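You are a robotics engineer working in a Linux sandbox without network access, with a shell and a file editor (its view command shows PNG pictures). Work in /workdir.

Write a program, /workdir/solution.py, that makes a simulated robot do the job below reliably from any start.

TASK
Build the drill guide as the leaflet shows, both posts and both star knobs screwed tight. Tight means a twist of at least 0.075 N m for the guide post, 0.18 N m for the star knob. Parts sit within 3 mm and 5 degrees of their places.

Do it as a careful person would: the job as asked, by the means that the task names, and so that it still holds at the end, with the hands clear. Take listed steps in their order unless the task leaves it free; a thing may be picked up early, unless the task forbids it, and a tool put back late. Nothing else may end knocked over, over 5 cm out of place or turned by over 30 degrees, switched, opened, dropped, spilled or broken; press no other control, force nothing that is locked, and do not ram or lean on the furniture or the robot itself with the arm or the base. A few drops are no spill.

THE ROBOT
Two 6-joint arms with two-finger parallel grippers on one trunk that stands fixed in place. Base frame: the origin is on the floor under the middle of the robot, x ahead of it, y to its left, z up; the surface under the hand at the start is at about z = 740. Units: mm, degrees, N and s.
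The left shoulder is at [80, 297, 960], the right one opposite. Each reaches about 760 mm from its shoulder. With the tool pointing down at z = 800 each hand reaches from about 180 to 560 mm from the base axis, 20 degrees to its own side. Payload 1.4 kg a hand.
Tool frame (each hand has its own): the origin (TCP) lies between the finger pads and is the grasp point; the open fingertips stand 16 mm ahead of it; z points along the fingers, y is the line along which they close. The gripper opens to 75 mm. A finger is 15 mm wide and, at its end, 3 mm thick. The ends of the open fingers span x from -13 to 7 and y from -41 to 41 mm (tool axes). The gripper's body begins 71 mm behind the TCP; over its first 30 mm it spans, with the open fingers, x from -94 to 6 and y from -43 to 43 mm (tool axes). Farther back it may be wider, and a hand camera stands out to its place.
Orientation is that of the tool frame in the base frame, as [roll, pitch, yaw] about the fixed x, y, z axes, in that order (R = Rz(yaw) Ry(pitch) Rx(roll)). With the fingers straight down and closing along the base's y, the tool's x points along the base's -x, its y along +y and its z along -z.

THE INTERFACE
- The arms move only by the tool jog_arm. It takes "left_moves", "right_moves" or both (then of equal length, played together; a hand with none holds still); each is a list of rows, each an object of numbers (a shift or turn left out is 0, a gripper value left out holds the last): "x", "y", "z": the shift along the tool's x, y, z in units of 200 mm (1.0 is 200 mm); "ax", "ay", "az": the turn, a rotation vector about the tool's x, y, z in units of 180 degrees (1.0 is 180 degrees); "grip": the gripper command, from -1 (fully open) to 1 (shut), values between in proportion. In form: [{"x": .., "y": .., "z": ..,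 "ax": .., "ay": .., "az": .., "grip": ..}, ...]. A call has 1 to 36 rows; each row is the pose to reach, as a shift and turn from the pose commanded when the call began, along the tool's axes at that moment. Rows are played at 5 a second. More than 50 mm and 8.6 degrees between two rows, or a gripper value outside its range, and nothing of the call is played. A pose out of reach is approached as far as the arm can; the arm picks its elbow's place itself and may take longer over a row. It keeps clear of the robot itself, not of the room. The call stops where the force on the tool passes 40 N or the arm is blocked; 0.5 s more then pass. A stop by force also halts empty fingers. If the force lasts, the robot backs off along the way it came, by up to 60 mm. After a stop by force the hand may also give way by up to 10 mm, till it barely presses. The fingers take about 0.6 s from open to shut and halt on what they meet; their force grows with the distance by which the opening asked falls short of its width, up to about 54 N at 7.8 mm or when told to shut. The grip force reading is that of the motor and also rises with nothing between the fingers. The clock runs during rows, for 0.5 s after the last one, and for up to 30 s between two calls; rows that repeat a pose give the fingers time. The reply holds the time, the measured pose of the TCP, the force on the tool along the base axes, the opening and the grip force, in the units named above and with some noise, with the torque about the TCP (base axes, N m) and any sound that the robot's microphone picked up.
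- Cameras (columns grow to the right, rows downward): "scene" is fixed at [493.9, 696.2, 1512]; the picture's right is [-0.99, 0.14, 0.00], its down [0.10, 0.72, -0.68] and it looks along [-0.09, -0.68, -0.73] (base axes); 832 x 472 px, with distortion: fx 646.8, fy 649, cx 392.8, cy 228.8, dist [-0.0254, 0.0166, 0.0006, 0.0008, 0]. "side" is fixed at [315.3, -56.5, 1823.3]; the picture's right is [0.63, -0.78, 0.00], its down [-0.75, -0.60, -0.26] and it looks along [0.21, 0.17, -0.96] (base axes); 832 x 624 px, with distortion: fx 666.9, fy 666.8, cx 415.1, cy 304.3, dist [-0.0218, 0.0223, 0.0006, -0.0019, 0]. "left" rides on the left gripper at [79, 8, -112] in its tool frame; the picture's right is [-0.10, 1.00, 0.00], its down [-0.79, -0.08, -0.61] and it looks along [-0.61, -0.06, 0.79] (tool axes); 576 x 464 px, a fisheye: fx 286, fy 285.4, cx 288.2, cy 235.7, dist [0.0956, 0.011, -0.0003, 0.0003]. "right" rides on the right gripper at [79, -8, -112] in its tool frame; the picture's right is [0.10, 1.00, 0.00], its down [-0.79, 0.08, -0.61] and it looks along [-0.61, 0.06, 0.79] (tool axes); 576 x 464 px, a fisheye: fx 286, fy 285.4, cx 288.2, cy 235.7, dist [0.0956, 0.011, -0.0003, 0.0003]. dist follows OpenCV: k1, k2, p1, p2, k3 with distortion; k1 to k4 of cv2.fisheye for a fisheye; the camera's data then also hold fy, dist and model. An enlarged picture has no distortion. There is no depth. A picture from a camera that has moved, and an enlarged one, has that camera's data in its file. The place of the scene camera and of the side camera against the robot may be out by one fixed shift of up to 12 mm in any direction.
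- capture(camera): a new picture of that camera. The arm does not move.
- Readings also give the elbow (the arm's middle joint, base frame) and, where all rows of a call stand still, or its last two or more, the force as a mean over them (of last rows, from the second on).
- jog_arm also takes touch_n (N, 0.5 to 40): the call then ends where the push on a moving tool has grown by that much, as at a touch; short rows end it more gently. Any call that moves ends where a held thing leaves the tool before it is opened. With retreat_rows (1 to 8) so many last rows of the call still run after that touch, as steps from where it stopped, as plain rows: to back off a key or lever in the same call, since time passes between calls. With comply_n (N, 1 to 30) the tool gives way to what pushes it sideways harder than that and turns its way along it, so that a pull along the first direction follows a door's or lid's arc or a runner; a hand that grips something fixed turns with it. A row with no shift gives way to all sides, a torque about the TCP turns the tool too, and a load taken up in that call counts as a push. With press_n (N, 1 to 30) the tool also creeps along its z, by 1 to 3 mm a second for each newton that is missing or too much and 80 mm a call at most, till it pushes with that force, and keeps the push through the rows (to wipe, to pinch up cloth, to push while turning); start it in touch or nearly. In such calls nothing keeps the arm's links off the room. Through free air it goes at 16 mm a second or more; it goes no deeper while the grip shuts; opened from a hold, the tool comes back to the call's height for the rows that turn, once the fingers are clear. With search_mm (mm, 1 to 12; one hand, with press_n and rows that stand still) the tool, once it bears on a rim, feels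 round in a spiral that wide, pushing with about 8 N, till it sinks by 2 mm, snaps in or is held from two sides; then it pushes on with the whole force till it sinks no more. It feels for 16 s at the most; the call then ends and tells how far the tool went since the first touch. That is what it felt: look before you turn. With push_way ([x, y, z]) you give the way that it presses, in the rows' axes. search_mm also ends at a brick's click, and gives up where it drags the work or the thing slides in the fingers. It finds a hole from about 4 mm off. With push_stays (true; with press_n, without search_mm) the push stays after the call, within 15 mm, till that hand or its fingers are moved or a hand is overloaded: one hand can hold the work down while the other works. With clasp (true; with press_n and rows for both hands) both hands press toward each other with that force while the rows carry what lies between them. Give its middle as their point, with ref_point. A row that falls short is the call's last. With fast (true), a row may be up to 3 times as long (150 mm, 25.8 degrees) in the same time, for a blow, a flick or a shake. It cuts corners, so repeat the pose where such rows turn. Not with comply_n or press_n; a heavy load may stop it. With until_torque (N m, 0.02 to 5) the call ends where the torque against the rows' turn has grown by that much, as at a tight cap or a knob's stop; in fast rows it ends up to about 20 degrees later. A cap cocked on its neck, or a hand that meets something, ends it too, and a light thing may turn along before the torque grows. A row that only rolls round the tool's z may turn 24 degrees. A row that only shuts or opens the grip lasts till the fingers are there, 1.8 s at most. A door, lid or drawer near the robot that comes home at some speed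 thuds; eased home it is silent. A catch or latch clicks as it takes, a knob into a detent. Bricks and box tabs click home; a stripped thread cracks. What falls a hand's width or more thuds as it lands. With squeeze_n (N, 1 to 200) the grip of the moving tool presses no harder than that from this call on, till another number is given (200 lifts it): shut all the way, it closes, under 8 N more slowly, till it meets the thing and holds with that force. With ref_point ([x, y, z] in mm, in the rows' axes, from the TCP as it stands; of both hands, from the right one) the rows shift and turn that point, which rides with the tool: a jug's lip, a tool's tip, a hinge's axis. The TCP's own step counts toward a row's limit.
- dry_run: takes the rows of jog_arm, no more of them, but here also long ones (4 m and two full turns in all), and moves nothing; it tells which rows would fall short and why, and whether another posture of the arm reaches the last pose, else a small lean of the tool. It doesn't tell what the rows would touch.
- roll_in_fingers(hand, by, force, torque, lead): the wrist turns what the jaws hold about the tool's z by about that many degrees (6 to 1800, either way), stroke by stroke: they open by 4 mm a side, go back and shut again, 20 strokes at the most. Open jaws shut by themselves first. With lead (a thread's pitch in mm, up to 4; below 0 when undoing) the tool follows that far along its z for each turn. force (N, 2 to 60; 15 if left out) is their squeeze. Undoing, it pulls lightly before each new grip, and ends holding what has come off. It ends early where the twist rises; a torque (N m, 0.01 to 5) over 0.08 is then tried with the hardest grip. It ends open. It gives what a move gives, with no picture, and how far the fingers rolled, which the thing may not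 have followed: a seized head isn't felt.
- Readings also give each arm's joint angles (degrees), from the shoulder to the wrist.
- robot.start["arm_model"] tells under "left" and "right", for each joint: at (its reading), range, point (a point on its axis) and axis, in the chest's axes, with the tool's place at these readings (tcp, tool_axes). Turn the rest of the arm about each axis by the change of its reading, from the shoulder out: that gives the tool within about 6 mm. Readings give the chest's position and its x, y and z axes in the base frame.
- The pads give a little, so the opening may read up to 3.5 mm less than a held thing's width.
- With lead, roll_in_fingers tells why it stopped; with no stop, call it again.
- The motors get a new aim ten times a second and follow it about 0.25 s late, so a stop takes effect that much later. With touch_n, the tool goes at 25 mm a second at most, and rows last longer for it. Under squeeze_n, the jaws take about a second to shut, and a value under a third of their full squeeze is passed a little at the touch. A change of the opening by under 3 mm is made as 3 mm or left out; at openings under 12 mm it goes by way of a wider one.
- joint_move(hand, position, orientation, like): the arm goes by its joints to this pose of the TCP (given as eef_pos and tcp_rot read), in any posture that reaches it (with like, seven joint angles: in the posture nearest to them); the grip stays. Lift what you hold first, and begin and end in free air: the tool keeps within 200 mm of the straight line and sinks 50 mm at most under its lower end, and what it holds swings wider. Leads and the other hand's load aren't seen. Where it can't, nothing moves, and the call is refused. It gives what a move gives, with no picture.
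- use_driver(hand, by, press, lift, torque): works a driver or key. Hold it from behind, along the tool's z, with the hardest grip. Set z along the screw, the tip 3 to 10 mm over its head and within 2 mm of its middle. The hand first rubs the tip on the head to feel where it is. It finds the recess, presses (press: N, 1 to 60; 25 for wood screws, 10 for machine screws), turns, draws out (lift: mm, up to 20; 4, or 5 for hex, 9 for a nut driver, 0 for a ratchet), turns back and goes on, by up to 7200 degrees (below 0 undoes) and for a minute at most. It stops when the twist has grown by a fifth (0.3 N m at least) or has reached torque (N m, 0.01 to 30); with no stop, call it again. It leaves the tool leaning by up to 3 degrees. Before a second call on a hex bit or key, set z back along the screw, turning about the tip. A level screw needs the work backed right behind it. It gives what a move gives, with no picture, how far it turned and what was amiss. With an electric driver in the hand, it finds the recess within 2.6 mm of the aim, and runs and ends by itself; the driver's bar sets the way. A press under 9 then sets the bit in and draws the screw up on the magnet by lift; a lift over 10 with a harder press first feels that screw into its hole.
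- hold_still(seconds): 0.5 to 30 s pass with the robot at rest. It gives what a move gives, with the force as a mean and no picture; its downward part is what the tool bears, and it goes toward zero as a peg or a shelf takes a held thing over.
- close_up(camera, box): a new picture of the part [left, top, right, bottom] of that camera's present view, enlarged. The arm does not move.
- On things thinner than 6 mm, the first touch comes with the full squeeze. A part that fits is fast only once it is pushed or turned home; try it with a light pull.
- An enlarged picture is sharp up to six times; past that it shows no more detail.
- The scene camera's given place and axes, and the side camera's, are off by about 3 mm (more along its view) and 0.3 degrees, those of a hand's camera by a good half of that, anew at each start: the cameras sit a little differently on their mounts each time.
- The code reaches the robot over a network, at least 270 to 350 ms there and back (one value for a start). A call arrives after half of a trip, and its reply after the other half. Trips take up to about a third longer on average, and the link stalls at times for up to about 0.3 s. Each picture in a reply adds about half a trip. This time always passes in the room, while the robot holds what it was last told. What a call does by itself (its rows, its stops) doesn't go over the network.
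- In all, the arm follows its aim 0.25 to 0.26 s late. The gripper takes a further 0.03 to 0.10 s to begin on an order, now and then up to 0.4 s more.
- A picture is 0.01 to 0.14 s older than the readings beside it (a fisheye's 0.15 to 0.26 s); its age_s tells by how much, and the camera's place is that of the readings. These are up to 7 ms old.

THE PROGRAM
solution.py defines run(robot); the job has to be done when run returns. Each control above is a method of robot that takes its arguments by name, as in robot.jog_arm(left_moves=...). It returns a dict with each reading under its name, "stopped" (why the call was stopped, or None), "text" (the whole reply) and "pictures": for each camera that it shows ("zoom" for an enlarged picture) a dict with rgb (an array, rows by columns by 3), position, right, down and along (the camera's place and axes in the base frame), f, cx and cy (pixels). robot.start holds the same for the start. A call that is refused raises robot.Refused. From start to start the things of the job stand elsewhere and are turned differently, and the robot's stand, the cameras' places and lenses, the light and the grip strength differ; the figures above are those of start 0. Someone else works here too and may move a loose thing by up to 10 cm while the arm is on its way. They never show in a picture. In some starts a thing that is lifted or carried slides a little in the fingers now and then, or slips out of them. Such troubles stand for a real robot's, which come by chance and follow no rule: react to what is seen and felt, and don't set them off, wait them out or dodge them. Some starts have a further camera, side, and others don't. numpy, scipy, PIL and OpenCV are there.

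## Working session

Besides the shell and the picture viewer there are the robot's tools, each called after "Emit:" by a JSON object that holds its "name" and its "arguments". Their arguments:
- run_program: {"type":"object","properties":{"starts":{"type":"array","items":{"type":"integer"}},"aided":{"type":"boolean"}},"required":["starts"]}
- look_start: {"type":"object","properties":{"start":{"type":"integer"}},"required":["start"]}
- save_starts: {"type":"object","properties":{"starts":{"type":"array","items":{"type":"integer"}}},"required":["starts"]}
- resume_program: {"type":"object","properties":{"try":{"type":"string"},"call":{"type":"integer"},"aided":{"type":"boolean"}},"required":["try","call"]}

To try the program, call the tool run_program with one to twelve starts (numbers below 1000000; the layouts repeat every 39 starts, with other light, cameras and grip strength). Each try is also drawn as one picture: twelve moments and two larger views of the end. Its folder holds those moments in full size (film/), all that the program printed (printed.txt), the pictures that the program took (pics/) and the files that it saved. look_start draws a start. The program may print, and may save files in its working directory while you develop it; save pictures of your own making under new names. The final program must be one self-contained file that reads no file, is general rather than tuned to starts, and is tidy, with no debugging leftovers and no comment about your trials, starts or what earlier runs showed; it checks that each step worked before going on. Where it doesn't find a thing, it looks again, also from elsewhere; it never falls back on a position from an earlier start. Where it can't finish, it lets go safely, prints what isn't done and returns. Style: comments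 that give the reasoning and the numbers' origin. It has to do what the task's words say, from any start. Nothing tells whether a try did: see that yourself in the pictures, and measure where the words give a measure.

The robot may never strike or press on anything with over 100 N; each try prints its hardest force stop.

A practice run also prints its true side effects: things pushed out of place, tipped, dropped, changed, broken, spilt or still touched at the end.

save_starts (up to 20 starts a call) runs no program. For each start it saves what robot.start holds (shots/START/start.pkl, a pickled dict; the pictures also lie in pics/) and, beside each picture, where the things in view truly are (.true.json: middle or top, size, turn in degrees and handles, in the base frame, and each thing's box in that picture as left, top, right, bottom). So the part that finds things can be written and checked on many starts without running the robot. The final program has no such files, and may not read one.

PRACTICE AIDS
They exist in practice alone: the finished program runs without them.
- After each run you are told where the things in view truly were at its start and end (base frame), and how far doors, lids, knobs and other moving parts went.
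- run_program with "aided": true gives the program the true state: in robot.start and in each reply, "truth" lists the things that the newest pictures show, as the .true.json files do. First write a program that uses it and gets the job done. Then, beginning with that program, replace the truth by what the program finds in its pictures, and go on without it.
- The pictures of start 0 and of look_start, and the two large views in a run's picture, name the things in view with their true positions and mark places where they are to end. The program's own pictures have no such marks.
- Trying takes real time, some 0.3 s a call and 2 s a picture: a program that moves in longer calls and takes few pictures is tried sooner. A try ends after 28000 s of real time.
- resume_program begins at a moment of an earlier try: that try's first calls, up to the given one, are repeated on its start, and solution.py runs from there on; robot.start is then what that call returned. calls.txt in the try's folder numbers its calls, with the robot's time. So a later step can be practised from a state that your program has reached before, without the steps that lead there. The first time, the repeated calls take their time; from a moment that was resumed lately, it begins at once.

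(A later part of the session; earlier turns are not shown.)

```bash
cd /workdir && ls -la . src dev runs && wc -l src/*.py dev/*.py && cat build.sh
```

```text
.:
total 48
drwxr-xr-x  8 agent agent 4096 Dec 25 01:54 .
drwxr-xr-x 22 root  root  4096 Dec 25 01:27 ..
-rwxr-xr-x  1 agent agent  116 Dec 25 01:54 build.sh
drwxr-xr-x  3 agent agent 4096 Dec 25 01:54 dev
-rw-r--r--  1 agent agent  801 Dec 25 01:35 lay.py
-rw-r--r--  1 agent agent  605 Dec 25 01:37 mont.py
drwxr-xr-x  2 agent agent 4096 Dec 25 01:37 pics
drwxr-xr-x 12 agent agent 4096 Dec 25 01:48 runs
drwxr-xr-x 41 agent agent 4096 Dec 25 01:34 shots
-rw-r--r--  1 agent agent 1257 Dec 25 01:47 solution.py
drwxr-xr-x  2 agent agent 4096 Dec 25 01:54 src
drwxr-xr-x  3 agent agent 4096 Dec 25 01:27 start0

dev:
total 148
drwxr-xr-x 3 agent agent  4096 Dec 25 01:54 .
drwxr-xr-x 8 agent agent  4096 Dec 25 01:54 ..
drwxr-xr-x 2 agent agent  4096 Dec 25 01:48 __pycache__
-rw-r--r-- 1 agent agent 33913 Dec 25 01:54 core.py
-rw-r--r-- 1 agent agent 45963 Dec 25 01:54 err1.pkl
-rw-r--r-- 1 agent agent  1147 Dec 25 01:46 err1.py
-rw-r--r-- 1 agent agent  2438 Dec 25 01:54 err2.py
-rw-r--r-- 1 agent agent  1633 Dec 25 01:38 exp_base.py
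-rw-r--r-- 1 agent agent  6273 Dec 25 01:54 geo.py
-rw-r--r-- 1 agent agent  1121 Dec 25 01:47 grip1.py
-rw-r--r-- 1 agent agent   945 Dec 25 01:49 grip2.py
-rw-r--r-- 1 agent agent  2741 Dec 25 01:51 grip3.py
-rw-r--r-- 1 agent agent   812 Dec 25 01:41 meas1.py
-rw-r--r-- 1 agent agent  2072 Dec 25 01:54 off1.py
-rw-r--r-- 1 agent agent  8337 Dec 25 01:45 vis0.py

runs:
total 48
drwxr-xr-x 12 agent agent 4096 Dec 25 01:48 .
drwxr-xr-x  8 agent agent 4096 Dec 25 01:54 ..
drwxr-xr-x  4 agent agent 4096 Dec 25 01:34 003_start0
drwxr-xr-x  4 agent agent 4096 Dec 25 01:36 004_start0
drwxr-xr-x  4 agent agent 4096 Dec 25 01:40 005_start3
drwxr-xr-x  4 agent agent 4096 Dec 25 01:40 005_start6
drwxr-xr-x  4 agent agent 4096 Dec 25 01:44 006_start16
drwxr-xr-x  4 agent agent 4096 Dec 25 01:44 006_start3
drwxr-xr-x  4 agent agent 4096 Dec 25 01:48 007_start18
drwxr-xr-x  4 agent agent 4096 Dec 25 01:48 007_start19
drwxr-xr-x  4 agent agent 4096 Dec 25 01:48 007_start34
drwxr-xr-x  4 agent agent 4096 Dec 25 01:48 007_start9

src:
total 44
drwxr-xr-x 2 agent agent  4096 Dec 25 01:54 .
drwxr-xr-x 8 agent agent  4096 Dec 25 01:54 ..
-rw-r--r-- 1 agent agent 14352 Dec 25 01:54 a_geometry.py
-rw-r--r-- 1 agent agent 19561 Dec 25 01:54 b_vision.py
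  356 src/a_geometry.py
  422 src/b_vision.py
  778 dev/core.py
   17 dev/err1.py
   37 dev/err2.py
   28 dev/exp_base.py
   96 dev/geo.py
   19 dev/grip1.py
   14 dev/grip2.py
   43 dev/grip3.py
   14 dev/meas1.py
   28 dev/off1.py
  152 dev/vis0.py
 2004 total
#!/bin/bash
cd /workdir; cat src/*.py > dev/core.py; python3 -c "import sys; sys.path.insert(0,'dev'); import core"
```

```bash
cd /workdir && cat src/a_geometry.py
```

```text
import cv2
import numpy as np
from scipy.spatial import ConvexHull
from scipy.spatial.transform import Rotation

cv2.setNumThreads(1)

TABLE = 740.0       # height of the table top, from the task
UP = np.array([0.0, 0.0, 1.0])
DEG = np.pi / 180


# ---------------------------------------------------------------------------------------------
# Rigid poses: 4 x 4 matrices, in mm
# ---------------------------------------------------------------------------------------------

def pose(R=None, p=(0, 0, 0)):
    T = np.eye(4)
    if R is not None:
        T[:3, :3] = R
    T[:3, 3] = p
    return T


def shift(x=0.0, y=0.0, z=0.0):
    return pose(None, (x, y, z))


def inv(T):
    return pose(T[:3, :3].T, -T[:3, :3].T @ T[:3, 3])


def apply(T, points):
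    return np.asarray(points, float) @ T[:3, :3].T + T[:3, 3]


def rot(vector):
    return cv2.Rodrigues(np.array(vector, float))[0]


def rotvec(R):
    return Rotation.from_matrix(R[:3, :3]).as_rotvec()


def spun(degrees):
    return pose(rot(UP * degrees * DEG))


def step(six):
    """The pose made of a shift and a rotation vector."""
    return pose(rot(six[3:]), six[:3])


def difference(A, B):
    """Shift and rotation vector, in world axes, that take pose A to pose B."""
    return np.r_[B[:3, 3] - A[:3, 3], rotvec(B[:3, :3] @ A[:3, :3].T)]


def moved(T, six):
    """The inverse of difference()."""
    return pose(rot(six[3:]) @ T[:3, :3], T[:3, 3] + six[:3])


def adjoint(T):
    """Carries a small motion (shift, turn) from the frame T to the frame that T is given in."""
    A = np.zeros((6, 6))
    A[:3, :3] = A[3:, 3:] = T[:3, :3]
    A[:3, 3:] = np.cross(T[:3, 3], T[:3, :3].T).T
    return A


def norm(v):
    return np.linalg.norm(v, axis=-1)


def unit(v):
    return v / (norm(v)[..., None] + 1e-12)


def heading(v):
    return np.arctan2(v[1], v[0]) / DEG


def lean(T):
    """Degrees between the frame's z and the vertical."""
    return np.arccos(np.clip(T[2, 2], -1, 1)) / DEG


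def upright(T):
    """The same frame, stood straight about its origin."""
    axis = np.cross(T[:3, 2], UP)
    return pose(rot(unit(axis) * lean(T) * DEG) @ T[:3, :3], T[:3, 3])


def tool_pose(point, azimuth, tilt):
    """Fingers closing level, tilted from straight down towards the azimuth (degrees)."""
    return shift(*point) @ spun(azimuth) @ pose(rot([0, (180 - tilt) * DEG, 0]))


# ---------------------------------------------------------------------------------------------
# Shapes: edges to match in pictures, and solids that hide things or stand in the way
# ---------------------------------------------------------------------------------------------

class Shape:
    """Made of upright tubes and convex hulls. Each edge has a trust: the rims that touch the
    table merge with their own shadow and show 1 to 2 mm too wide, so they count little."""

    def __init__(self, colour=None, period=0):
        self.colour = colour
        self.period = period    # degrees after which it looks the same again; 0 for round things
        self.curves, self.walls, self.tubes, self.hulls = [], [], [], []
        self.skin = np.zeros((0, 3))

    def curve(self, points, trust=1.0):
        points = np.array(points, float)
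        run = np.r_[0, np.cumsum(norm(np.diff(points, axis=0)))]
        self.curves.append((points, run, trust))
        return self

    def circle(self, r, z, x=0.0, trust=1.0):
        a = np.linspace(0, 2 * np.pi, 73)
        return self.curve(np.c_[x + r * np.cos(a), r * np.sin(a), z + 0 * a], trust)

    def tube(self, r, z0, z1, x=0.0, bore=0.0, outline=True):
        self.tubes.append((x, r, bore, z0, z1))
        if outline:
            self.walls.append((x, r, z0, z1))
        a = np.linspace(0, 2 * np.pi, max(8, int(r)), endpoint=False)
        for z in np.linspace(z0, z1, 2 + int((z1 - z0) / 7)):
            self.skin = np.r_[self.skin, np.c_[x + r * np.cos(a), r * np.sin(a), z + 0 * a]]
        return self

    def hull(self, corners, spacing=7.0):
        corners = np.array(corners, float)
        hull = ConvexHull(corners)
        self.hulls.append(np.unique(hull.equations.round(6), axis=0))
        points = [corners]
        for a, b, c in corners[hull.simplices]:
            n = 1 + int(max(norm(b - a), norm(c - a), norm(c - b)) / spacing)
            points.append([a + (b - a) * i / n + (c - a) * j / n
                           for i in range(n + 1) for j in range(n + 1 - i)])
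        points = np.vstack(points)
        first = np.unique(np.round(points / spacing), axis=0, return_index=True)[1]
        self.skin = np.r_[self.skin, corners, points[first]]
        return self

    def box(self, xs, ys, zs, spacing=7.0):
        return self.hull([(x, y, z) for x in xs for y in ys for z in zs], spacing)

    def edges(self, eye, spacing):
        """Points on the edges that an eye sees, with the edge's direction and trust at each."""
        curves = list(self.curves)
        for x, r, z0, z1 in self.walls:
            far = np.hypot(eye[0] - x, eye[1])
            if far > 1.05 * r:
                for a in np.arctan2(eye[1], eye[0] - x) + np.array([-1, 1]) * np.arccos(r / far):
                    ends = np.array([(x + r * np.cos(a), r * np.sin(a), z) for z in (z0, z1)])
                    curves.append((ends, np.array([0, z1 - z0]), 1.0))
        found = []
        for points, run, trust in curves:
            n = max(2, int(run[-1] / spacing))
            at = (np.arange(n) + 0.5) * run[-1] / n
            i = np.searchsorted(run, at) - 1
            way = unit(points[i + 1] - points[i])
            found.append(np.c_[points[i] + way * (at - run[i])[:, None], way, np.full(n, trust)])
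        found = np.vstack(found)
        found = found[~self.hides(found[:, :3], eye, -0.15)]
        return found[:, :3], found[:, 3:6], found[:, 6]

    def hides(self, points, eye, grow):
        """Which points the solids, grown by that much, hide from the eye."""
        far = norm(eye - points)
        way = unit(eye - points) + 1e-9
        flat = way[:, 0] ** 2 + way[:, 1] ** 2
        hidden = np.zeros(len(points), bool)

        def through_disc(x, r):
            mid = ((x - points[:, 0]) * way[:, 0] - points[:, 1] * way[:, 1]) / flat
            outside = ((points[:, 0] - x) ** 2 + points[:, 1] ** 2 - r * r) / flat
            half = np.sqrt(np.maximum(mid * mid - outside, 0))
            return mid - half, mid + half

        for x, r, bore, z0, z1 in self.tubes:
            low, high = ((z - points[:, 2]) / way[:, 2] for z in (z0 - grow, z1 + grow))
            a, b = through_disc(x, r + grow)
            a = np.maximum(np.maximum(np.minimum(low, high), a), 0)
            b = np.minimum(np.minimum(np.maximum(low, high), b), far)
            length = b - a
            if bore > max(grow, 0):
                c, d = through_disc(x, bore - grow)
                length -= np.maximum(np.minimum(b, d) - np.maximum(a, c), 0)
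            hidden |= length > 0.05
        for planes in self.hulls:
            rate = way @ planes[:, :3].T + 1e-12
            at = (grow - points @ planes[:, :3].T - planes[:, 3]) / rate
            enter = np.where(rate < 0, at, 0).max(1).clip(0)
            hidden |= np.minimum(np.where(rate > 0, at, np.inf).min(1), far) - enter > 0.05
        return hidden

    def distance(self, points):
        """The least distance of the points from the solids; below zero inside."""
        least = np.inf
        for x, r, bore, z0, z1 in self.tubes:
            out = np.hypot(points[:, 0] - x, points[:, 1])
            out = np.maximum(out - r, bore - out if bore else -r)
            up = np.maximum(points[:, 2] - z1, z0 - points[:, 2])
            both = np.where((out > 0) & (up > 0), np.hypot(out, up), np.maximum(out, up))
            least = min(least, both.min())
        for planes in self.hulls:
            least = min(least, (points @ planes[:, :3].T + planes[:, 3]).max(1).min())
        return least


# The parts' measures below were taken from enlarged pictures. Each origin is the middle of the
# part's underside, and x runs along the line of the two posts.
POST_X = 60.0       # from the middle of the base to each post
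BOSS_TOP = 26.0
POCKET_FLOOR = 5.0
POST_LENGTH = 181.0
POST_FOOT = 12.0    # the threaded end that goes into the boss
POST_SHOULDER = 153.2


def base_shape():
    s = Shape("teal", 180)
    for z, trust in ((9.6, 1.0), (0.0, 0.05)):
        for k in (-1, 1):
            s.curve([(85 * k, -37, z), (85 * k, 37, z)], trust)
            s.curve([(-67, 54.9 * k, z), (67, 54.9 * k, z)], trust)
    s.hull([(x * i, y * j, z) for x, y in ((84.8, 38), (79, 49), (68, 54.7))
            for i in (-1, 1) for j in (-1, 1) for z in (0, 9.5)], 12)
    for x in (-POST_X, POST_X):
        s.tube(12.95, 10, BOSS_TOP, x, bore=6.5).circle(12.95, BOSS_TOP - 0.2, x)
        s.circle(12.95, 10, x, 0.2).circle(6.5, BOSS_TOP, x).circle(5.3, BOSS_TOP - 1.2, x)
    s.tube(28.85, 10, 16, bore=23.9).circle(28.85, 15.8).circle(28.85, 10, 0, 0.2)
    return s.circle(23.9, 16).circle(22.45, 14.6)


def ring_shape(colour, r, height, mouth, bore):
    s = Shape(colour).tube(r, 0, height, bore=mouth)
    s.circle(r - 0.15, height - 0.15).circle(r - 0.15, 0.15, trust=0.05)
    return s.circle(mouth, height).circle(bore, height - mouth + bore)


def bush_shape():
    s = Shape("steel").tube(9.4, 20, 32).tube(6, 0, 20)
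    return s.circle(9.2, 31.8).circle(9.4, 20, trust=0.3).circle(3.4, 32).circle(5.7, 0.3)


def post_shape():
    s = Shape("steel").tube(6, POST_FOOT, POST_SHOULDER - 1).tube(4.9, 0.5, POST_FOOT)
    s.tube(2.95, POST_SHOULDER, POST_LENGTH - 0.5).circle(2.7, POST_LENGTH - 0.3)
    s.circle(6, POST_SHOULDER - 1).circle(5, POST_SHOULDER)
    return s.circle(6, POST_FOOT).circle(4.6, 0.3)


def spring_shape():
    s = Shape("steel").tube(9.7, 0, 55, bore=7.5)
    return s.circle(9.7, 54.5).circle(7.5, 54.5).circle(9.7, 0.5, trust=0.05)


def carriage_shape():
    s = Shape("teal", 180).box((-50, 50), (-8.7, 8.7), (56.8, 80.7))
    s.tube(17.85, 52.5, 84.7).circle(17.85, 84.7).circle(17.85, 52.5)
    for k in (-1, 1):
        x = k * POST_X
        s.tube(13.35, 49, 85.2, x, bore=6.45)
        s.circle(13.35, 85.2, x).circle(6.45, 85.2, x).circle(13.35, 49, x, 0.05)
        for y in (-8.7, 8.7):
            for z in (56.8, 80.7):
                s.curve([(19 * k, y, z), (46 * k, y, z)])
    s.coloured = s.skin
    s.tube(14.6, 16, 52.5).tube(6, 0, 16, outline=False)
    s.tube(11, 84.7, 87, outline=False).circle(11, 87)
    # The hexagonal drive shank: 10 mm across its flats, with two corners on the x axis.
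    a = np.arange(7) * 60 * DEG
    top = np.c_[5.75 * np.cos(a), 5.75 * np.sin(a), 104 + 0 * a]
    for corner in top[:6]:
        s.curve([corner, corner - 17 * UP], 0.3)
    return s.curve(top, 0.3).hull(np.r_[top[:6], top[:6] - 17 * UP])


def yoke_shape():
    s = Shape("red", 180).tube(35.85, 0, 16, bore=25.9)
    s.circle(35.85, 15.8).circle(25.9, 15.8)
    s.circle(35.85, 0.2, trust=0.05).circle(25.9, 0.2, trust=0.05)
    for k in (-1, 1):
        x = k * POST_X
        s.tube(12.45, 0, 16, x, bore=3.45).box((32 * k, 52 * k), (-9.3, 9.3), (0, 15.4))
        s.circle(12.45, 15.8, x).circle(3.45, 15.8, x).circle(12.45, 0.2, x, 0.05)
        for y in (-9.3, 9.3):
            s.curve([(36 * k, y, 15.4), (50 * k, y, 15.4)])
            s.curve([(36 * k, y, 0.2), (50 * k, y, 0.2)], 0.05)
    return s


def knob_shape():
    s = Shape("black", 60).tube(8.7, 0, 9.5).circle(8.7, 0.2, trust=0.05).circle(3.2, 20)
    a = np.arange(0, 361, 5) * DEG
    r = 13.3 + 1.3 * np.cos(6 * a)
    for z, scale in ((9.5, 1.0), (18.6, 1.0), (20.0, 0.91)):
        s.curve(np.c_[scale * r * np.cos(a), scale * r * np.sin(a), z + 0 * a])
    s.tube(12.0, 9.5, 19.8, outline=False)
    return s.hull([(13.4 * np.cos(b), 13.4 * np.sin(b), z) for b in a[:-1:12] for z in (9.5, 18.6)])


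def rack_shape():
    """The wooden block with the posts and the bush in it."""
    s = Shape("wood", 360).box((-95, 95), (-40, 40), (0, 34), 12)
    for z, trust in ((34, 1.0), (0, 0.05)):
        s.curve([(-95, -40, z), (95, -40, z), (95, 40, z), (-95, 40, z), (-95, -40, z)], trust)
    return s


def rest_shape():
    """The wooden stand under the carriage; only in the way, never looked for."""
    s = Shape().box((-80, 80), (-32, 32), (0, 8), 12)
    return s.box((-76, -44), (-21, 21), (8, 62), 12).box((44, 76), (-21, 21), (8, 62), 12)


def finger_shape(side):
    """One finger, in the tool frame, with its pad at y = 0."""
    def mirrored(points):
        return np.array(points, float) * [1, side, 1]

    s = Shape()
    s.hull(mirrored([(6, 0, 16), (6, 2.6, 16), (-6.6, 0, 15), (-6.6, 2.6, 15),
                     (6, 1, -11.5), (6, 7.7, -11.5), (-29, 0.6, -11.5), (-29, 7.7, -11.5)]), 3.5)
    s.hull(mirrored([(6, 1, -11.5), (6, 7.7, -11.5), (-29, 0.6, -11.5), (-29, 7.7, -11.5),
                     (-62, 2, -47), (-62, 22, -47), (6, 2, -47), (6, 22, -47)]))
    s.hull(mirrored([(-62, 2, -47), (-62, 22, -47), (6, 2, -47), (6, 22, -47)]
                    + [(x, y, z) for x in (6, -102) for y in (3, 28) for z in (-60, -76)]))
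    # Its outline against the table, as the hand's own camera sees it.
    for ends in ([(3.2, 0, 15.6), (-5.5, -0.1, 14.7)], [(-9.4, 0, 11.4), (-29.3, 0.6, -12.1)],
                 [(6, 3, 14.1), (5.9, 7.15, -8.8)], [(5.9, 8.65, -14), (6.1, 17.55, -35.8)],
                 [(5.3, 0.95, 16), (5.7, 1.7, 16.1)]):
        s.curve(mirrored(ends))
    return s


def gripper_shape():
    """The gripper's body and motor, and its camera on a stick."""
    s = Shape().box((-100, 9), (-46, 46), (-100, -71)).tube(30, -200, -100, -44)
    s.box((-98, -70), (-20, 20), (-122, -100)).box((-14, 75), (-14, 14), (-138, -124))
    return s.box((72, 104), (-22, 22), (-148, -113))


SHAPES = {
    "base": base_shape(), "insert": ring_shape("orange", 22, 24, 7.8, 6.4), "bush": bush_shape(),
    "post": post_shape(), "seat": ring_shape("yellow", 13, 14, 7.7, 6.7), "spring": spring_shape(),
    "carriage": carriage_shape(), "yoke": yoke_shape(), "knob": knob_shape(),
    "rack": rack_shape(), "rest": rest_shape(), "gripper": gripper_shape(),
    "finger+": finger_shape(1), "finger-": finger_shape(-1),
    # The last but one motor, in the frame of the last joint's housing.
    "wrist": Shape().box((-148, -70), (-32, 32), (-230, -148), 10),
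}
```

```bash
cd /workdir && cat src/b_vision.py
```

```text
# ---------------------------------------------------------------------------------------------
# Pictures
# ---------------------------------------------------------------------------------------------

class Lens:
    """Turns points in a camera's frame into pixels and back."""

    def __init__(self, picture):
        self.height, self.width = picture["rgb"].shape[:2]
        self.f = np.array([picture["f"], picture.get("fy", picture["f"])])
        self.centre = np.array([picture["cx"], picture["cy"]])
        self.fisheye = picture.get("model") == "fisheye"
        self.k = picture.get("dist")

    def stretch(self, angle):
        return np.polyval(np.r_[self.k[::-1], 1], angle * angle)

    def project(self, points):
        if self.fisheye:
            out = np.hypot(points[:, 0], points[:, 1]) + 1e-9
            angle = np.arctan2(out, points[:, 2])
            flat = points[:, :2] * (angle * self.stretch(angle) / out)[:, None]
        else:
            flat = points[:, :2] / np.maximum(points[:, 2:], 1e-3)
        return flat * self.f + self.centre

    def rays(self, pixels):
        flat = (np.array(pixels, float) - self.centre) / self.f
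        if not self.fisheye:
            return unit(np.c_[flat, np.ones(len(flat))])
        angle = out = norm(flat) + 1e-9
        for _ in range(12):
            angle = out / self.stretch(angle)
        return np.c_[flat * (np.sin(angle) / out)[:, None], np.cos(angle)]

    def within(self, pixels, border=4):
        return ((pixels > border) & (pixels < [self.width - border, self.height - border])).all(1)


def camera_pose(picture):
    u, _, v = np.linalg.svd(np.array([picture["right"], picture["down"], picture["along"]]).T)
    return pose(u @ v, picture["position"])


class View(Lens):
    """A picture from a hand's camera, prepared for finding edges and colours in it."""

    WAYS = 12   # edge directions told apart

    def __init__(self, picture, arm):
        super().__init__(picture)
        self.arm = arm
        self.rgb = picture["rgb"]
        self.image = cv2.GaussianBlur(self.rgb.astype(np.float32), (0, 0), 0.7)
        # The logarithm gives an edge in the gripper's shadow the same strength as one in light.
        self.log = np.log(cv2.GaussianBlur(self.image, (0, 0), 1.0) + 12)
        self.slopes = [cv2.Sobel(self.log, -1, *order) / 8 for order in ((1, 0), (0, 1))]
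        self.maps = {}

    def edge_map(self, way):
        """From 0 to 1: how clearly an edge with this normal passes each pixel."""
        if way not in self.maps:
            c, s = np.cos(way * np.pi / self.WAYS), np.sin(way * np.pi / self.WAYS)
            gx, gy = self.slopes
            across, along = gx * c + gy * s, gy * c - gx * s
            clear = (np.sqrt(np.einsum("ijk,ijk->ij", across, across))
                     - np.sqrt(np.einsum("ijk,ijk->ij", along, along))).clip(0).astype(np.float32)
            self.maps[way] = cv2.GaussianBlur(clear / (clear + 0.04), (0, 0), 1.5)
        return self.maps[way]

    def match(self, pixels, normals, reach):
        """The mean edge strength under an outline, for every shift of it up to reach pixels."""
        total = np.zeros((2 * reach + 1, 2 * reach + 1), np.float32)
        ways = np.round(np.arctan2(normals[:, 1], normals[:, 0]) / np.pi * self.WAYS).astype(int)
        for (x, y), way in zip(np.round(pixels).astype(int) - reach, ways % self.WAYS):
            patch = self.edge_map(way)[max(y, 0):max(y + 2 * reach + 1, 0),
                                       max(x, 0):max(x + 2 * reach + 1, 0)]
            top, left = max(-y, 0), max(-x, 0)
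            total[top:top + patch.shape[0], left:left + patch.shape[1]] += patch
        return total / len(pixels)

    def nearest_edges(self, pixels, normals, reach):
        """For each point, the offset along its normal to the likeliest edge, and its clarity."""
        steps = np.arange(-reach - 2, reach + 3)
        sideways = normals[:, ::-1] * [-1, 1]
        profiles = []
        for aside in (-1.5, 0, 1.5):
            grid = (pixels + aside * sideways)[:, None] + steps[:, None] * normals[:, None]
            profiles.append(cv2.remap(self.image, grid.astype(np.float32), None, cv2.INTER_LINEAR,
                                      borderMode=cv2.BORDER_REPLICATE))
        mean = sum(profiles) / 3
        slope = norm(mean[:, 2:] - mean[:, :-2]) / 2
        before, here, after = slope[:, :-2], slope[:, 1:-1], slope[:, 2:]
        curve = np.minimum(before - 2 * here + after, -1e-6)
        offset = steps[2:-2] + np.clip(0.5 * (before - after) / curve, -0.5, 0.5)
        # An edge that crosses the profile at a slant belongs to something else.
        slant = norm(profiles[2] - profiles[0])[:, 2:-2] / 3
        strength = (here - slant).clip(0) * (here >= before) * (here > after)
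        strength /= strength + 1.0 + 0.01 * norm(mean[:, 2:-2])
        best = (np.sqrt(here) * strength * np.exp(-0.5 * (offset / (0.6 * reach)) ** 2)).argmax(1)
        rows = np.arange(len(pixels))
        return offset[rows, best], strength[rows, best]


# ---------------------------------------------------------------------------------------------
# What the robot believes: one Kalman filter over the arms' errors and the places of all things
# ---------------------------------------------------------------------------------------------

class Belief:
    """The covariance of all estimates. Each owner keeps its own mean and takes corrections."""

    def __init__(self):
        self.cov = np.zeros((0, 0))
        self.rows = {}

    def reset(self, owner, sigma):
        """Gives the owner's estimate these errors, unrelated to any other."""
        if owner not in self.rows:
            self.rows[owner] = slice(len(self.cov), len(self.cov) + len(sigma))
            self.cov = np.pad(self.cov, (0, len(sigma)))
        rows = self.rows[owner]
        self.cov[rows] = self.cov[:, rows] = 0
        self.loosen(owner, sigma)

    def loosen(self, owner, sigma):
        rows = self.rows[owner]
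        self.cov[rows, rows] += np.diag(np.square(sigma))

    def correct(self, change):
        for owner, rows in self.rows.items():
            if change[rows].any():
                owner.correct(change[rows])


class Frame:
    """An uncertain pose that rides on a parent: an arm, another frame, or the room (None)."""

    def __init__(self, belief, parent, local, sigma):
        self.belief = belief
        self.put(parent, local, sigma)

    def put(self, parent, local, sigma):
        self.parent, self.local = parent, local
        self.belief.reset(self, sigma)

    def correct(self, change):
        self.local = self.local @ step(change)

    @property
    def pose(self):
        return self.local if self.parent is None else self.parent.pose @ self.local

    def sway(self):
        """How the frame moves, in its own axes, with each of the filter's unknowns."""
        if self.parent is None:
            J = np.zeros((6, len(self.belief.cov)))
        else:
            J = adjoint(inv(self.local)) @ self.parent.sway()
        J[:, self.belief.rows[self]] += np.eye(6)
        return J


def spread(across, up, tilt, yaw):
    """The six errors of a frame, from mm and degrees."""
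    return np.array([across, across, up, tilt * DEG, tilt * DEG, yaw * DEG])


class Thing(Frame):
    def __init__(self, belief, kind, parent, local, sigma):
        super().__init__(belief, parent, local, sigma)
        self.kind = kind

    @property
    def shape(self):
        return SHAPES[self.kind]


class Kinematics:
    """The arm's six joints, from the model that the robot gives."""

    JOINTS = [0, 1, 3, 4, 5, 6]     # the third of the seven readings belongs to no joint

    def __init__(self, model, chest):
        def column(name):
            return np.array(model[name], float)[self.JOINTS]

        self.axes = unit(column("axis")) @ chest[:3, :3].T
        self.points = apply(chest, column("point"))
        self.rest, self.limits = column("at") * DEG, column("range") * DEG
        u, _, v = np.linalg.svd(np.array(model["tool_axes"]).T)
        self.tool = chest @ pose(u @ v, model["tcp"])
        self.shoulder = self.points[0]

    def forward(self, q):
        """The tool's pose, and each joint's axis and a point on it."""
        R, p = np.eye(3), np.zeros(3)
        axes, points = np.empty((6, 3)), np.empty((6, 3))
        for i in range(6):
            axes[i], points[i] = R @ self.axes[i], R @ self.points[i] + p
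            R = R @ rot(self.axes[i] * (q[i] - self.rest[i]))
            p = points[i] - R @ self.points[i]
        return pose(R, p) @ self.tool, axes, points

    @staticmethod
    def jacobian(T, axes, points):
        return np.r_[np.cross(axes, T[:3, 3] - points).T, axes.T]

    def solve(self, goal, q):
        """Joint angles near q for the goal, or None; the limits are not looked at."""
        weight = np.array([1, 1, 1, 200, 200, 200])
        for _ in range(25):
            chain = self.forward(q)
            miss = difference(chain[0], goal) * weight
            if norm(miss) < 0.05:
                return q
            J = self.jacobian(*chain) * weight[:, None]
            change = np.linalg.solve(J.T @ J + 4 * np.eye(6), J.T @ miss)
            q = q + change * min(1, 0.4 / np.abs(change).max())
        return None


class Limb(Kinematics):
    """Where an arm's tool truly is. The readings come from the motors, and the tool lies some
    degrees from them. The difference is made up of these errors, which the filter learns."""

    ERRORS = np.r_[
        np.array([1.0, 1.5, 1.5, 2.5, 2.5, 2.5]) * DEG,     # the joints' zeros
        np.full(6, 0.25) * DEG,                             # what changes from posture to posture
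        np.full(6, 0.6) * DEG,                              # per radian of each joint
        np.full(4, 0.3) * DEG,                              # sag per 100 mm of the load's lever
        5, 5, 5, 0.3 * DEG, 0.3 * DEG, 0.3 * DEG,           # the arm's foot
        2, 2, 4, 0.3 * DEG, 0.3 * DEG, 0.3 * DEG]           # the tool on its flange
    LOCAL = slice(6, 12)

    def __init__(self, belief, side, start):
        chest = pose(np.array(start["chest axes"]).T, start["chest position"])
        super().__init__(start["arm_model"][side], chest)
        self.belief, self.side = belief, side
        self.errors = np.zeros(len(self.ERRORS))
        belief.reset(self, self.ERRORS)
        self.q = None
        self.take(start)
        self.lens = Lens(start["pictures"][side])
        self.mount = inv(self.read) @ camera_pose(start["pictures"][side])
        # The given place of the camera is off by about 1.5 mm, more along its view, and 0.2 degrees.
        self.camera = Frame(belief, self, self.mount, spread(1.2, 2.8, 0.2, 0.2))

    def take(self, reply):
        """Takes in the readings of a reply."""
        turn = Rotation.from_euler("xyz", reply[self.side + "_tcp_rot"], degrees=True)
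        self.read = pose(turn.as_matrix(), reply[self.side + "_eef_pos"])
        self.gap = reply[self.side + "_finger_gap"]
        self.force = np.array(reply.get(self.side + "_mean force", reply[self.side + "_wrist_force"]))
        q = np.array(reply[self.side + "_joint angles"])[self.JOINTS] * DEG
        if self.q is not None:
            # What was learnt about this posture alone fades over some 60 degrees of a joint.
            keep = np.ones(len(self.errors))
            keep[self.LOCAL] = np.exp(-np.abs(q - self.q) / (60 * DEG))
            rows = self.belief.rows[self]
            self.errors *= keep
            self.belief.cov[rows] *= keep[:, None]
            self.belief.cov[:, rows] *= keep
            self.belief.loosen(self, self.ERRORS * np.sqrt(1 - keep ** 2))
        self.q = q
        self.effect = self.effects(q)

    def effects(self, q):
        """How each error moves the tool in this posture, in the tool's axes."""
        T, axes, points = self.forward(q)
        back = np.kron(np.eye(2), T[:3, :3].T)
        joints = back @ self.jacobian(T, axes, points)
        masses = np.array([points[2], points[3], (points[3] + T[:3, 3]) / 2])
        beyond = np.array([masses.mean(0), masses[1:].mean(0), masses[2], masses[2]])
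        levers = -np.cross(axes[1:5], UP) * (beyond - points[1:5]) / 100
        usual = np.array([30, 30, 85, 50, 90, 0]) * DEG
        return np.c_[joints, joints, joints * (q - usual), joints[:, 1:5] * levers.sum(1),
                     adjoint(inv(T) @ shift(*self.shoulder)), np.eye(6)]

    def correct(self, change):
        self.errors = self.errors + change

    @property
    def pose(self):
        return self.read @ step(self.effect @ self.errors)

    def sway(self):
        J = np.zeros((6, len(self.belief.cov)))
        J[:, self.belief.rows[self]] = self.effect
        return J

    def solids(self, T=None, gap=None, roll=None):
        """The hand's shapes, each with its pose: now, or for another pose, opening and roll."""
        T = self.pose if T is None else T
        gap = self.gap if gap is None else gap
        roll = self.q[5] if roll is None else roll
        roll *= self.axes[5] @ self.tool[:3, 2] / DEG
        return [(SHAPES["finger+"], T @ shift(y=gap / 2)), (SHAPES["finger-"], T @ shift(y=-gap / 2)),
                (SHAPES["gripper"], T),
                (SHAPES["wrist"], T @ shift(x=-44) @ spun(-roll) @ shift(x=44))]


class Fit:
    """Matches one thing's edges in one view, and corrects the filter by what it finds."""

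    def __init__(self, view, thing, blockers):
        self.view, self.thing = view, thing
        self.belief, self.camera = thing.belief, view.arm.camera
        self.blockers = blockers    # gives the shapes, with their poses, that may hide the thing

    def outline(self, shape=None, offset=np.eye(4), spacing=3.0):
        """The pixels, normals and trust of the visible edges, and how each pixel moves with the thing."""
        world = self.thing.pose
        T = inv(self.camera.pose) @ world
        self.scale = self.view.f[0] / norm(apply(T, self.thing.shape.skin.mean(0)))
        eye = self.camera.pose[:3, 3]
        points, ways, trust = (shape or self.thing.shape).edges(
            apply(inv(world @ offset), eye), max(spacing / self.scale, 0.7))
        points, ways = apply(offset, points), ways @ offset[:3, :3].T
        seen = apply(T, points)[:, 2] > 20
        for other, where in self.blockers():
            seen &= ~other.hides(apply(inv(where) @ world, points), apply(inv(where), eye), 0.6)
        points, ways, trust = points[seen], ways[seen], trust[seen]
        pixels = self.view.project(apply(T, points))
        slopes = np.stack([(self.view.project(apply(T, points + 0.01 * axis)) - pixels) / 0.01
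                           for axis in np.eye(3)], 2)
        along = unit(np.einsum("nij,nj->ni", slopes, ways))
        motion = np.concatenate([slopes, np.cross(points[:, None], slopes)], 2)
        if self.thing.parent is self.view.arm or isinstance(self.thing.parent, Limb):
            trust = np.maximum(trust, (trust < 0.1) * 0.7)      # in the air it has no shadow
        return pixels, along[:, ::-1] * [1, -1], trust, motion

    def sway(self):
        """How the thing moves against the camera with each of the filter's unknowns."""
        return self.thing.sway() - adjoint(inv(self.thing.pose) @ self.camera.pose) @ self.camera.sway()

    def solve(self, J, offsets, weights, robust):
        """One step of the iterated filter, from offsets that the pixels show along the rows of J."""
        H = self.sway()
        cross = self.belief.cov @ H.T
        prior = H @ cross
        offsets = offsets + J @ H @ self.change
        fitted = H @ self.change
        for _ in range(4):
            misses = offsets - J @ fitted
            w = weights / (1 + (misses / robust) ** 2) ** 2
            A = J.T @ (J * w[:, None])
            gain = np.linalg.inv(np.eye(6) + A @ prior)
            pull = gain @ J.T @ (w * offsets)
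            fitted = prior @ pull
        self.belief.correct(cross @ pull - self.change)
        self.change, self.surprise = cross @ pull, np.sqrt(max(pull @ prior @ pull, 0))
        self.gained = cross @ gain @ A @ cross.T
        return offsets - J @ fitted

    def place(self, limit):
        """Slides the outline over the picture as far as the filter is unsure; False if out of sight."""
        pixels, normals, trust, motion = self.outline(spacing=5)
        if self.view.within(pixels).sum() < 10:
            return False
        H = self.sway()
        G = motion.mean(0) @ H
        unsure = G @ self.belief.cov @ G.T + 4 * np.eye(2)
        reach = int(min(3.5 * np.sqrt(np.linalg.eigvalsh(unsure)[1]), limit))
        grid = np.stack(np.meshgrid(*[np.arange(-reach, reach + 1)] * 2), 2) + G @ self.change
        likely = np.exp(-0.012 * np.einsum("ijk,kl,ijl->ij", grid, np.linalg.inv(unsure), grid))
        best = None
        yaw_error = np.sqrt(H[5] @ self.belief.cov @ H[5]) / DEG
        period = self.thing.shape.period
        turns = [0]
        if period and yaw_error > 4 and not self.change.any():
            most = min(2 * yaw_error, period / 2)
            turns = np.arange(-most, most, 10 if period == 60 else 5)
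        for turn in turns:
            if turn:
                pixels, normals, _, _ = self.outline(offset=spun(turn), spacing=5)
            elif len(turns) > 1:
                pixels, normals, _, _ = self.outline(spacing=5)
            if len(pixels):
                score = self.view.match(pixels, normals, reach) * likely
                if best is None or score.max() > best[0]:
                    row, column = np.unravel_index(score.argmax(), score.shape)
                    best = score.max(), turn, np.array([column, row]) - reach
        _, turn, slide = best
        if turn:
            self.thing.local = self.thing.local @ spun(turn)
            self.turned += turn
        motion = self.outline(spacing=5)[3]
        self.solve(motion.mean(0), slide, np.full(2, 1.0), np.inf)
        return True

    def run(self, limit=110):
        """Finds the thing near its believed pose and sets support: the share of its edges seen."""
        self.change = np.zeros(len(self.belief.cov))
        self.turned, self.support, self.count, self.surprise = 0, 0.0, 0, 0.0
        if not self.place(limit) or not self.place(12):
            return self
        for reach in (7, 5, 4, 3, 3, 2, 2):
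            pixels, normals, trust, motion = self.outline()
            inside = self.view.within(pixels)
            if inside.sum() < 12:
                self.support = 0.0
                return self
            normals, trust = normals[inside], trust[inside]
            offsets, clarity = self.view.nearest_edges(pixels[inside], normals, reach)
            # Neighbouring points err alike, so all of them count as 30 at the most.
            error = np.hypot(0.3, 0.12 * self.scale) * max(1, reach / 4)
            weights = trust * clarity * min(0.4, 30 / trust.sum()) / error ** 2
            near = max(0.35 * reach, 0.3 * self.scale)
            misses = self.solve(np.einsum("ni,nij->nj", normals, motion[inside]), offsets, weights, near)
            self.support = (trust * clarity / (1 + (misses / (1.5 * near)) ** 4)).sum() / trust.sum()
            self.count = trust.sum()
        return self

    def keep(self):
        cov = self.belief.cov - self.gained
        self.belief.cov = (cov + cov.T) / 2

    def undo(self):
        self.belief.correct(-self.change)
        self.thing.local = self.thing.local @ spun(-self.turned)
```

```bash
cd /workdir && cat dev/exp_base.py dev/off1.py solution.py mont.py; cat runs/007_start9/printed.txt | head -30; ls runs/007_start9 runs/007_start9/film; head -c 1500 runs/007_start9/calls.txt
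```

```text
import numpy as np, time, pickle, os, cv2
from scipy.spatial.transform import Rotation as Rot
class X:
    def __init__(s,robot):
        s.robot=robot; s.log=open('log.txt','w'); s.rec=[]; s.last=robot.start; s.n=0
    def P(s,*a): print(*a,file=s.log,flush=True)
    def call(s,name,**kw):
        try: r=getattr(s.robot,name)(**kw)
        except s.robot.Refused as e:
            s.P(name,'REFUSED',e); return None
        if 'left_eef_pos' in r: s.last=r
        s.rec.append((name,kw,r,{k:v for k,v in s.last.items() if k not in('pictures','text','truth')}))
        return r
    def pose(s,h):
        return np.array(s.last[h+'_eef_pos']),Rot.from_euler('xyz',s.last[h+'_tcp_rot'],degrees=True)
    def save(s): pickle.dump((s.robot.start,s.rec),open('rec.pkl','wb'))
    def go(s,h,p,R,grip=None,**kw):
        p0,R0=s.pose(h); d=R0.inv().apply(np.array(p)-p0); w=(R0.inv()*R).as_rotvec(degrees=True)
        n=int(max(1,np.ceil(np.linalg.norm(d)/30),np.ceil(np.linalg.norm(w)/8)))
        rows=[dict(zip(('x','y','z','ax','ay','az'),map(float,np.r_[d/200,w/180]*(i+1)/n))) for i in range(n)]
        if grip is not None:
            for r in rows: r['grip']=grip
        r=s.call('jog_arm',**{h+'_moves':rows},**kw)
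        p1,R1=s.pose(h)
        s.P('go',h,np.round(p,1),'err',np.round(p1-p,1),np.round((R1*R.inv()).as_rotvec(degrees=True),1),'F',s.last[h+'_wrist_force'],r and r['stopped'],s.last['clock'])
        return r
def ori(az,tilt,spin=0):
    return Rot.from_euler('z',az,degrees=True)*Rot.from_euler('y',-tilt,degrees=True)*Rot.from_euler('z',spin,degrees=True)*Rot.from_euler('xyz',[180,0,180],degrees=True)
import sys; sys.path.insert(0,'/workdir/dev')
from core import *
import pickle,time
np.set_printoptions(suppress=True,linewidth=200,precision=2)
KIND={'drill guide base':'base','centre insert':'insert','spring seat':'seat','top yoke':'yoke','chuck carriage':'carriage','star knob':'knob','return spring':'spring','guide post':'post','drill bush':'bush','post rack':'rack','carriage rest':'rest'}
out={}
for run in sys.argv[1:]:
    st,rec=pickle.load(open(f'/workdir/runs/{run}/rec.pkl','rb')); B=Belief()
    arms={h:Limb(B,h,st) for h in('left','right')}
    things=[Thing(B,KIND[t['name']],None,shift(*t['centre'][:2],t['foot_top_z'][0])@spun(t['yaw']),spread(.3,.05,.02,.3)) for t in st['truth']]
    things.sort(key=lambda t:['base','yoke','carriage','insert','seat'].index(t.kind) if t.kind in['base','yoke','carriage','insert','seat'] else 9)
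    L=[]; t0=time.time(); sup={}
    for n,kw,r,l in rec:
        if n!='capture': continue
        h=kw['camera']; a=arms[h]; a.take(l); v=View(r['pictures'][h],a); a.read=camera_pose(r['pictures'][h])@inv(a.mount)
        pre=a.pose; rows=B.rows[a]; s=np.zeros(len(a.ERRORS)); s[-6:]=[2,2,2,.01,.01,.01]; B.loosen(a,s); qs=[]
        for t in things:
            if t.kind not in('base','yoke','carriage','insert','seat'): continue
            f=Fit(v,t,lambda:a.solids()[:3]+[(o.shape,o.pose) for o in things if o is not t and o.kind!='rack']).run()
            if f.count>15: sup.setdefault(t.kind,[]).append((f.support,f.surprise))
            if f.support>.45 and f.surprise<6: f.keep(); qs.append(t.kind)
            else: f.undo()
        J=a.camera.sway(); sd=np.sqrt(np.diag(J@B.cov@J.T))*[1,1,1,57,57,57]
        Tt=a.camera.pose@inv(a.mount)
        L.append((h,np.array(l[h+'_joint angles']),a.read,Tt,1 if len(qs)>1 else 0,np.array(l[h+'_wrist_force']),a.mount))
    print(run,time.time()-t0,sd,{k:(np.percentile(np.array(x)[:,0],[10,50]),np.median(np.array(x)[:,1]).round(1)) for k,x in sup.items()})
    out[run]=(st['arm_model'],L,st['chest position'])
pickle.dump(out,open('/workdir/dev/err1.pkl','wb'))
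import sys; sys.path.insert(0,'/workdir/dev')
from exp_base import *
from vis0 import *
def run(robot):
    x=X(robot); P=x.P
    for h,sg in(('left',1),('right',-1)):
        x.call('joint_move',hand=h,position=[330,330*sg,1000],orientation=[180,0,180])
    for g in (-1,0,0.7,1):
        x.call('jog_arm',left_moves=[dict(grip=g)]*2,right_moves=[dict(grip=g)]*2)
        for h in('left','right'): x.call('close_up',camera=h,box=[188,170,388,370])
    x.call('jog_arm',left_moves=[dict(grip=-1)]*2,right_moves=[dict(grip=-1)]*2)
    v=View(robot.start['pictures']['scene'])
    h='left' if v.T[1,3]>0 else 'right'; sg=1 if h=='left' else -1
    p=np.array([380,200*sg,1000.]); c=p+[0,0,70]; d=c-v.T[:3,3]; d/=np.linalg.norm(d)
    z=np.array([0,0,-1.]); z-=d*(z@d); z/=np.linalg.norm(z)
    for R in (np.c_[np.cross(-sg*d,z),-sg*d,z],np.c_[d,np.cross(z,d),z],np.c_[-d,np.cross(z,-d),z]):
        if x.call('joint_move',hand=h,position=p.tolist(),orientation=Rot.from_matrix(R).as_euler('xyz',degrees=True).tolist()):
            u=v.project(apply(inv(v.T),p-z*110))[0]; r=170*v.f[0]/np.linalg.norm(v.T[:3,3]-c)
            x.call('close_up',camera='scene',box=[int(max(0,u[0]-r)),int(max(0,u[1]-r)),int(min(v.w,u[0]+r)),int(min(v.h,u[1]+r))])
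    x.save()
import sys
from PIL import Image, ImageDraw
def mont(files,out,cols=3,w=520):
    ims=[Image.open(f).convert('RGB') for f in files]
    ims=[i.resize((w,int(i.height*w/i.width)),Image.LANCZOS) for i in ims]
    h=max(i.height for i in ims); rows=(len(ims)+cols-1)//cols
    M=Image.new('RGB',(w*min(cols,len(ims)),h*rows))
    for k,(i,f) in enumerate(zip(ims,files)):
        ImageDraw.Draw(i).text((4,4),f.split('/')[-1],fill=(255,0,255))
        M.paste(i,((k%cols)*w,(k//cols)*h))
    M.save(out)
if __name__=='__main__':
    mont(sys.argv[3:],'/workdir/pics/m.png',int(sys.argv[1]),int(sys.argv[2]))
runs/007_start9:
calls.txt
film
film.png
log.txt
pics
printed.txt
rec.pkl
solution.py

runs/007_start9/film:
00_0s.png
01_0s.png
02_5s.png
03_5s.png
04_5s.png
05_10s.png
06_10s.png
07_15s.png
08_15s.png
09_15s.png
10_16s.png
11_16s.png
1 1.2 s joint_move
2 2.9 s joint_move
3 4.1 s jog_arm
4 4.5 s close_up
5 5.2 s close_up
6 6.8 s jog_arm
7 7.2 s close_up
8 7.7 s close_up
9 9.3 s jog_arm
10 9.6 s close_up
11 10.2 s close_up
12 11.9 s jog_arm
13 12.3 s close_up
14 12.8 s close_up
15 14.6 s jog_arm
```

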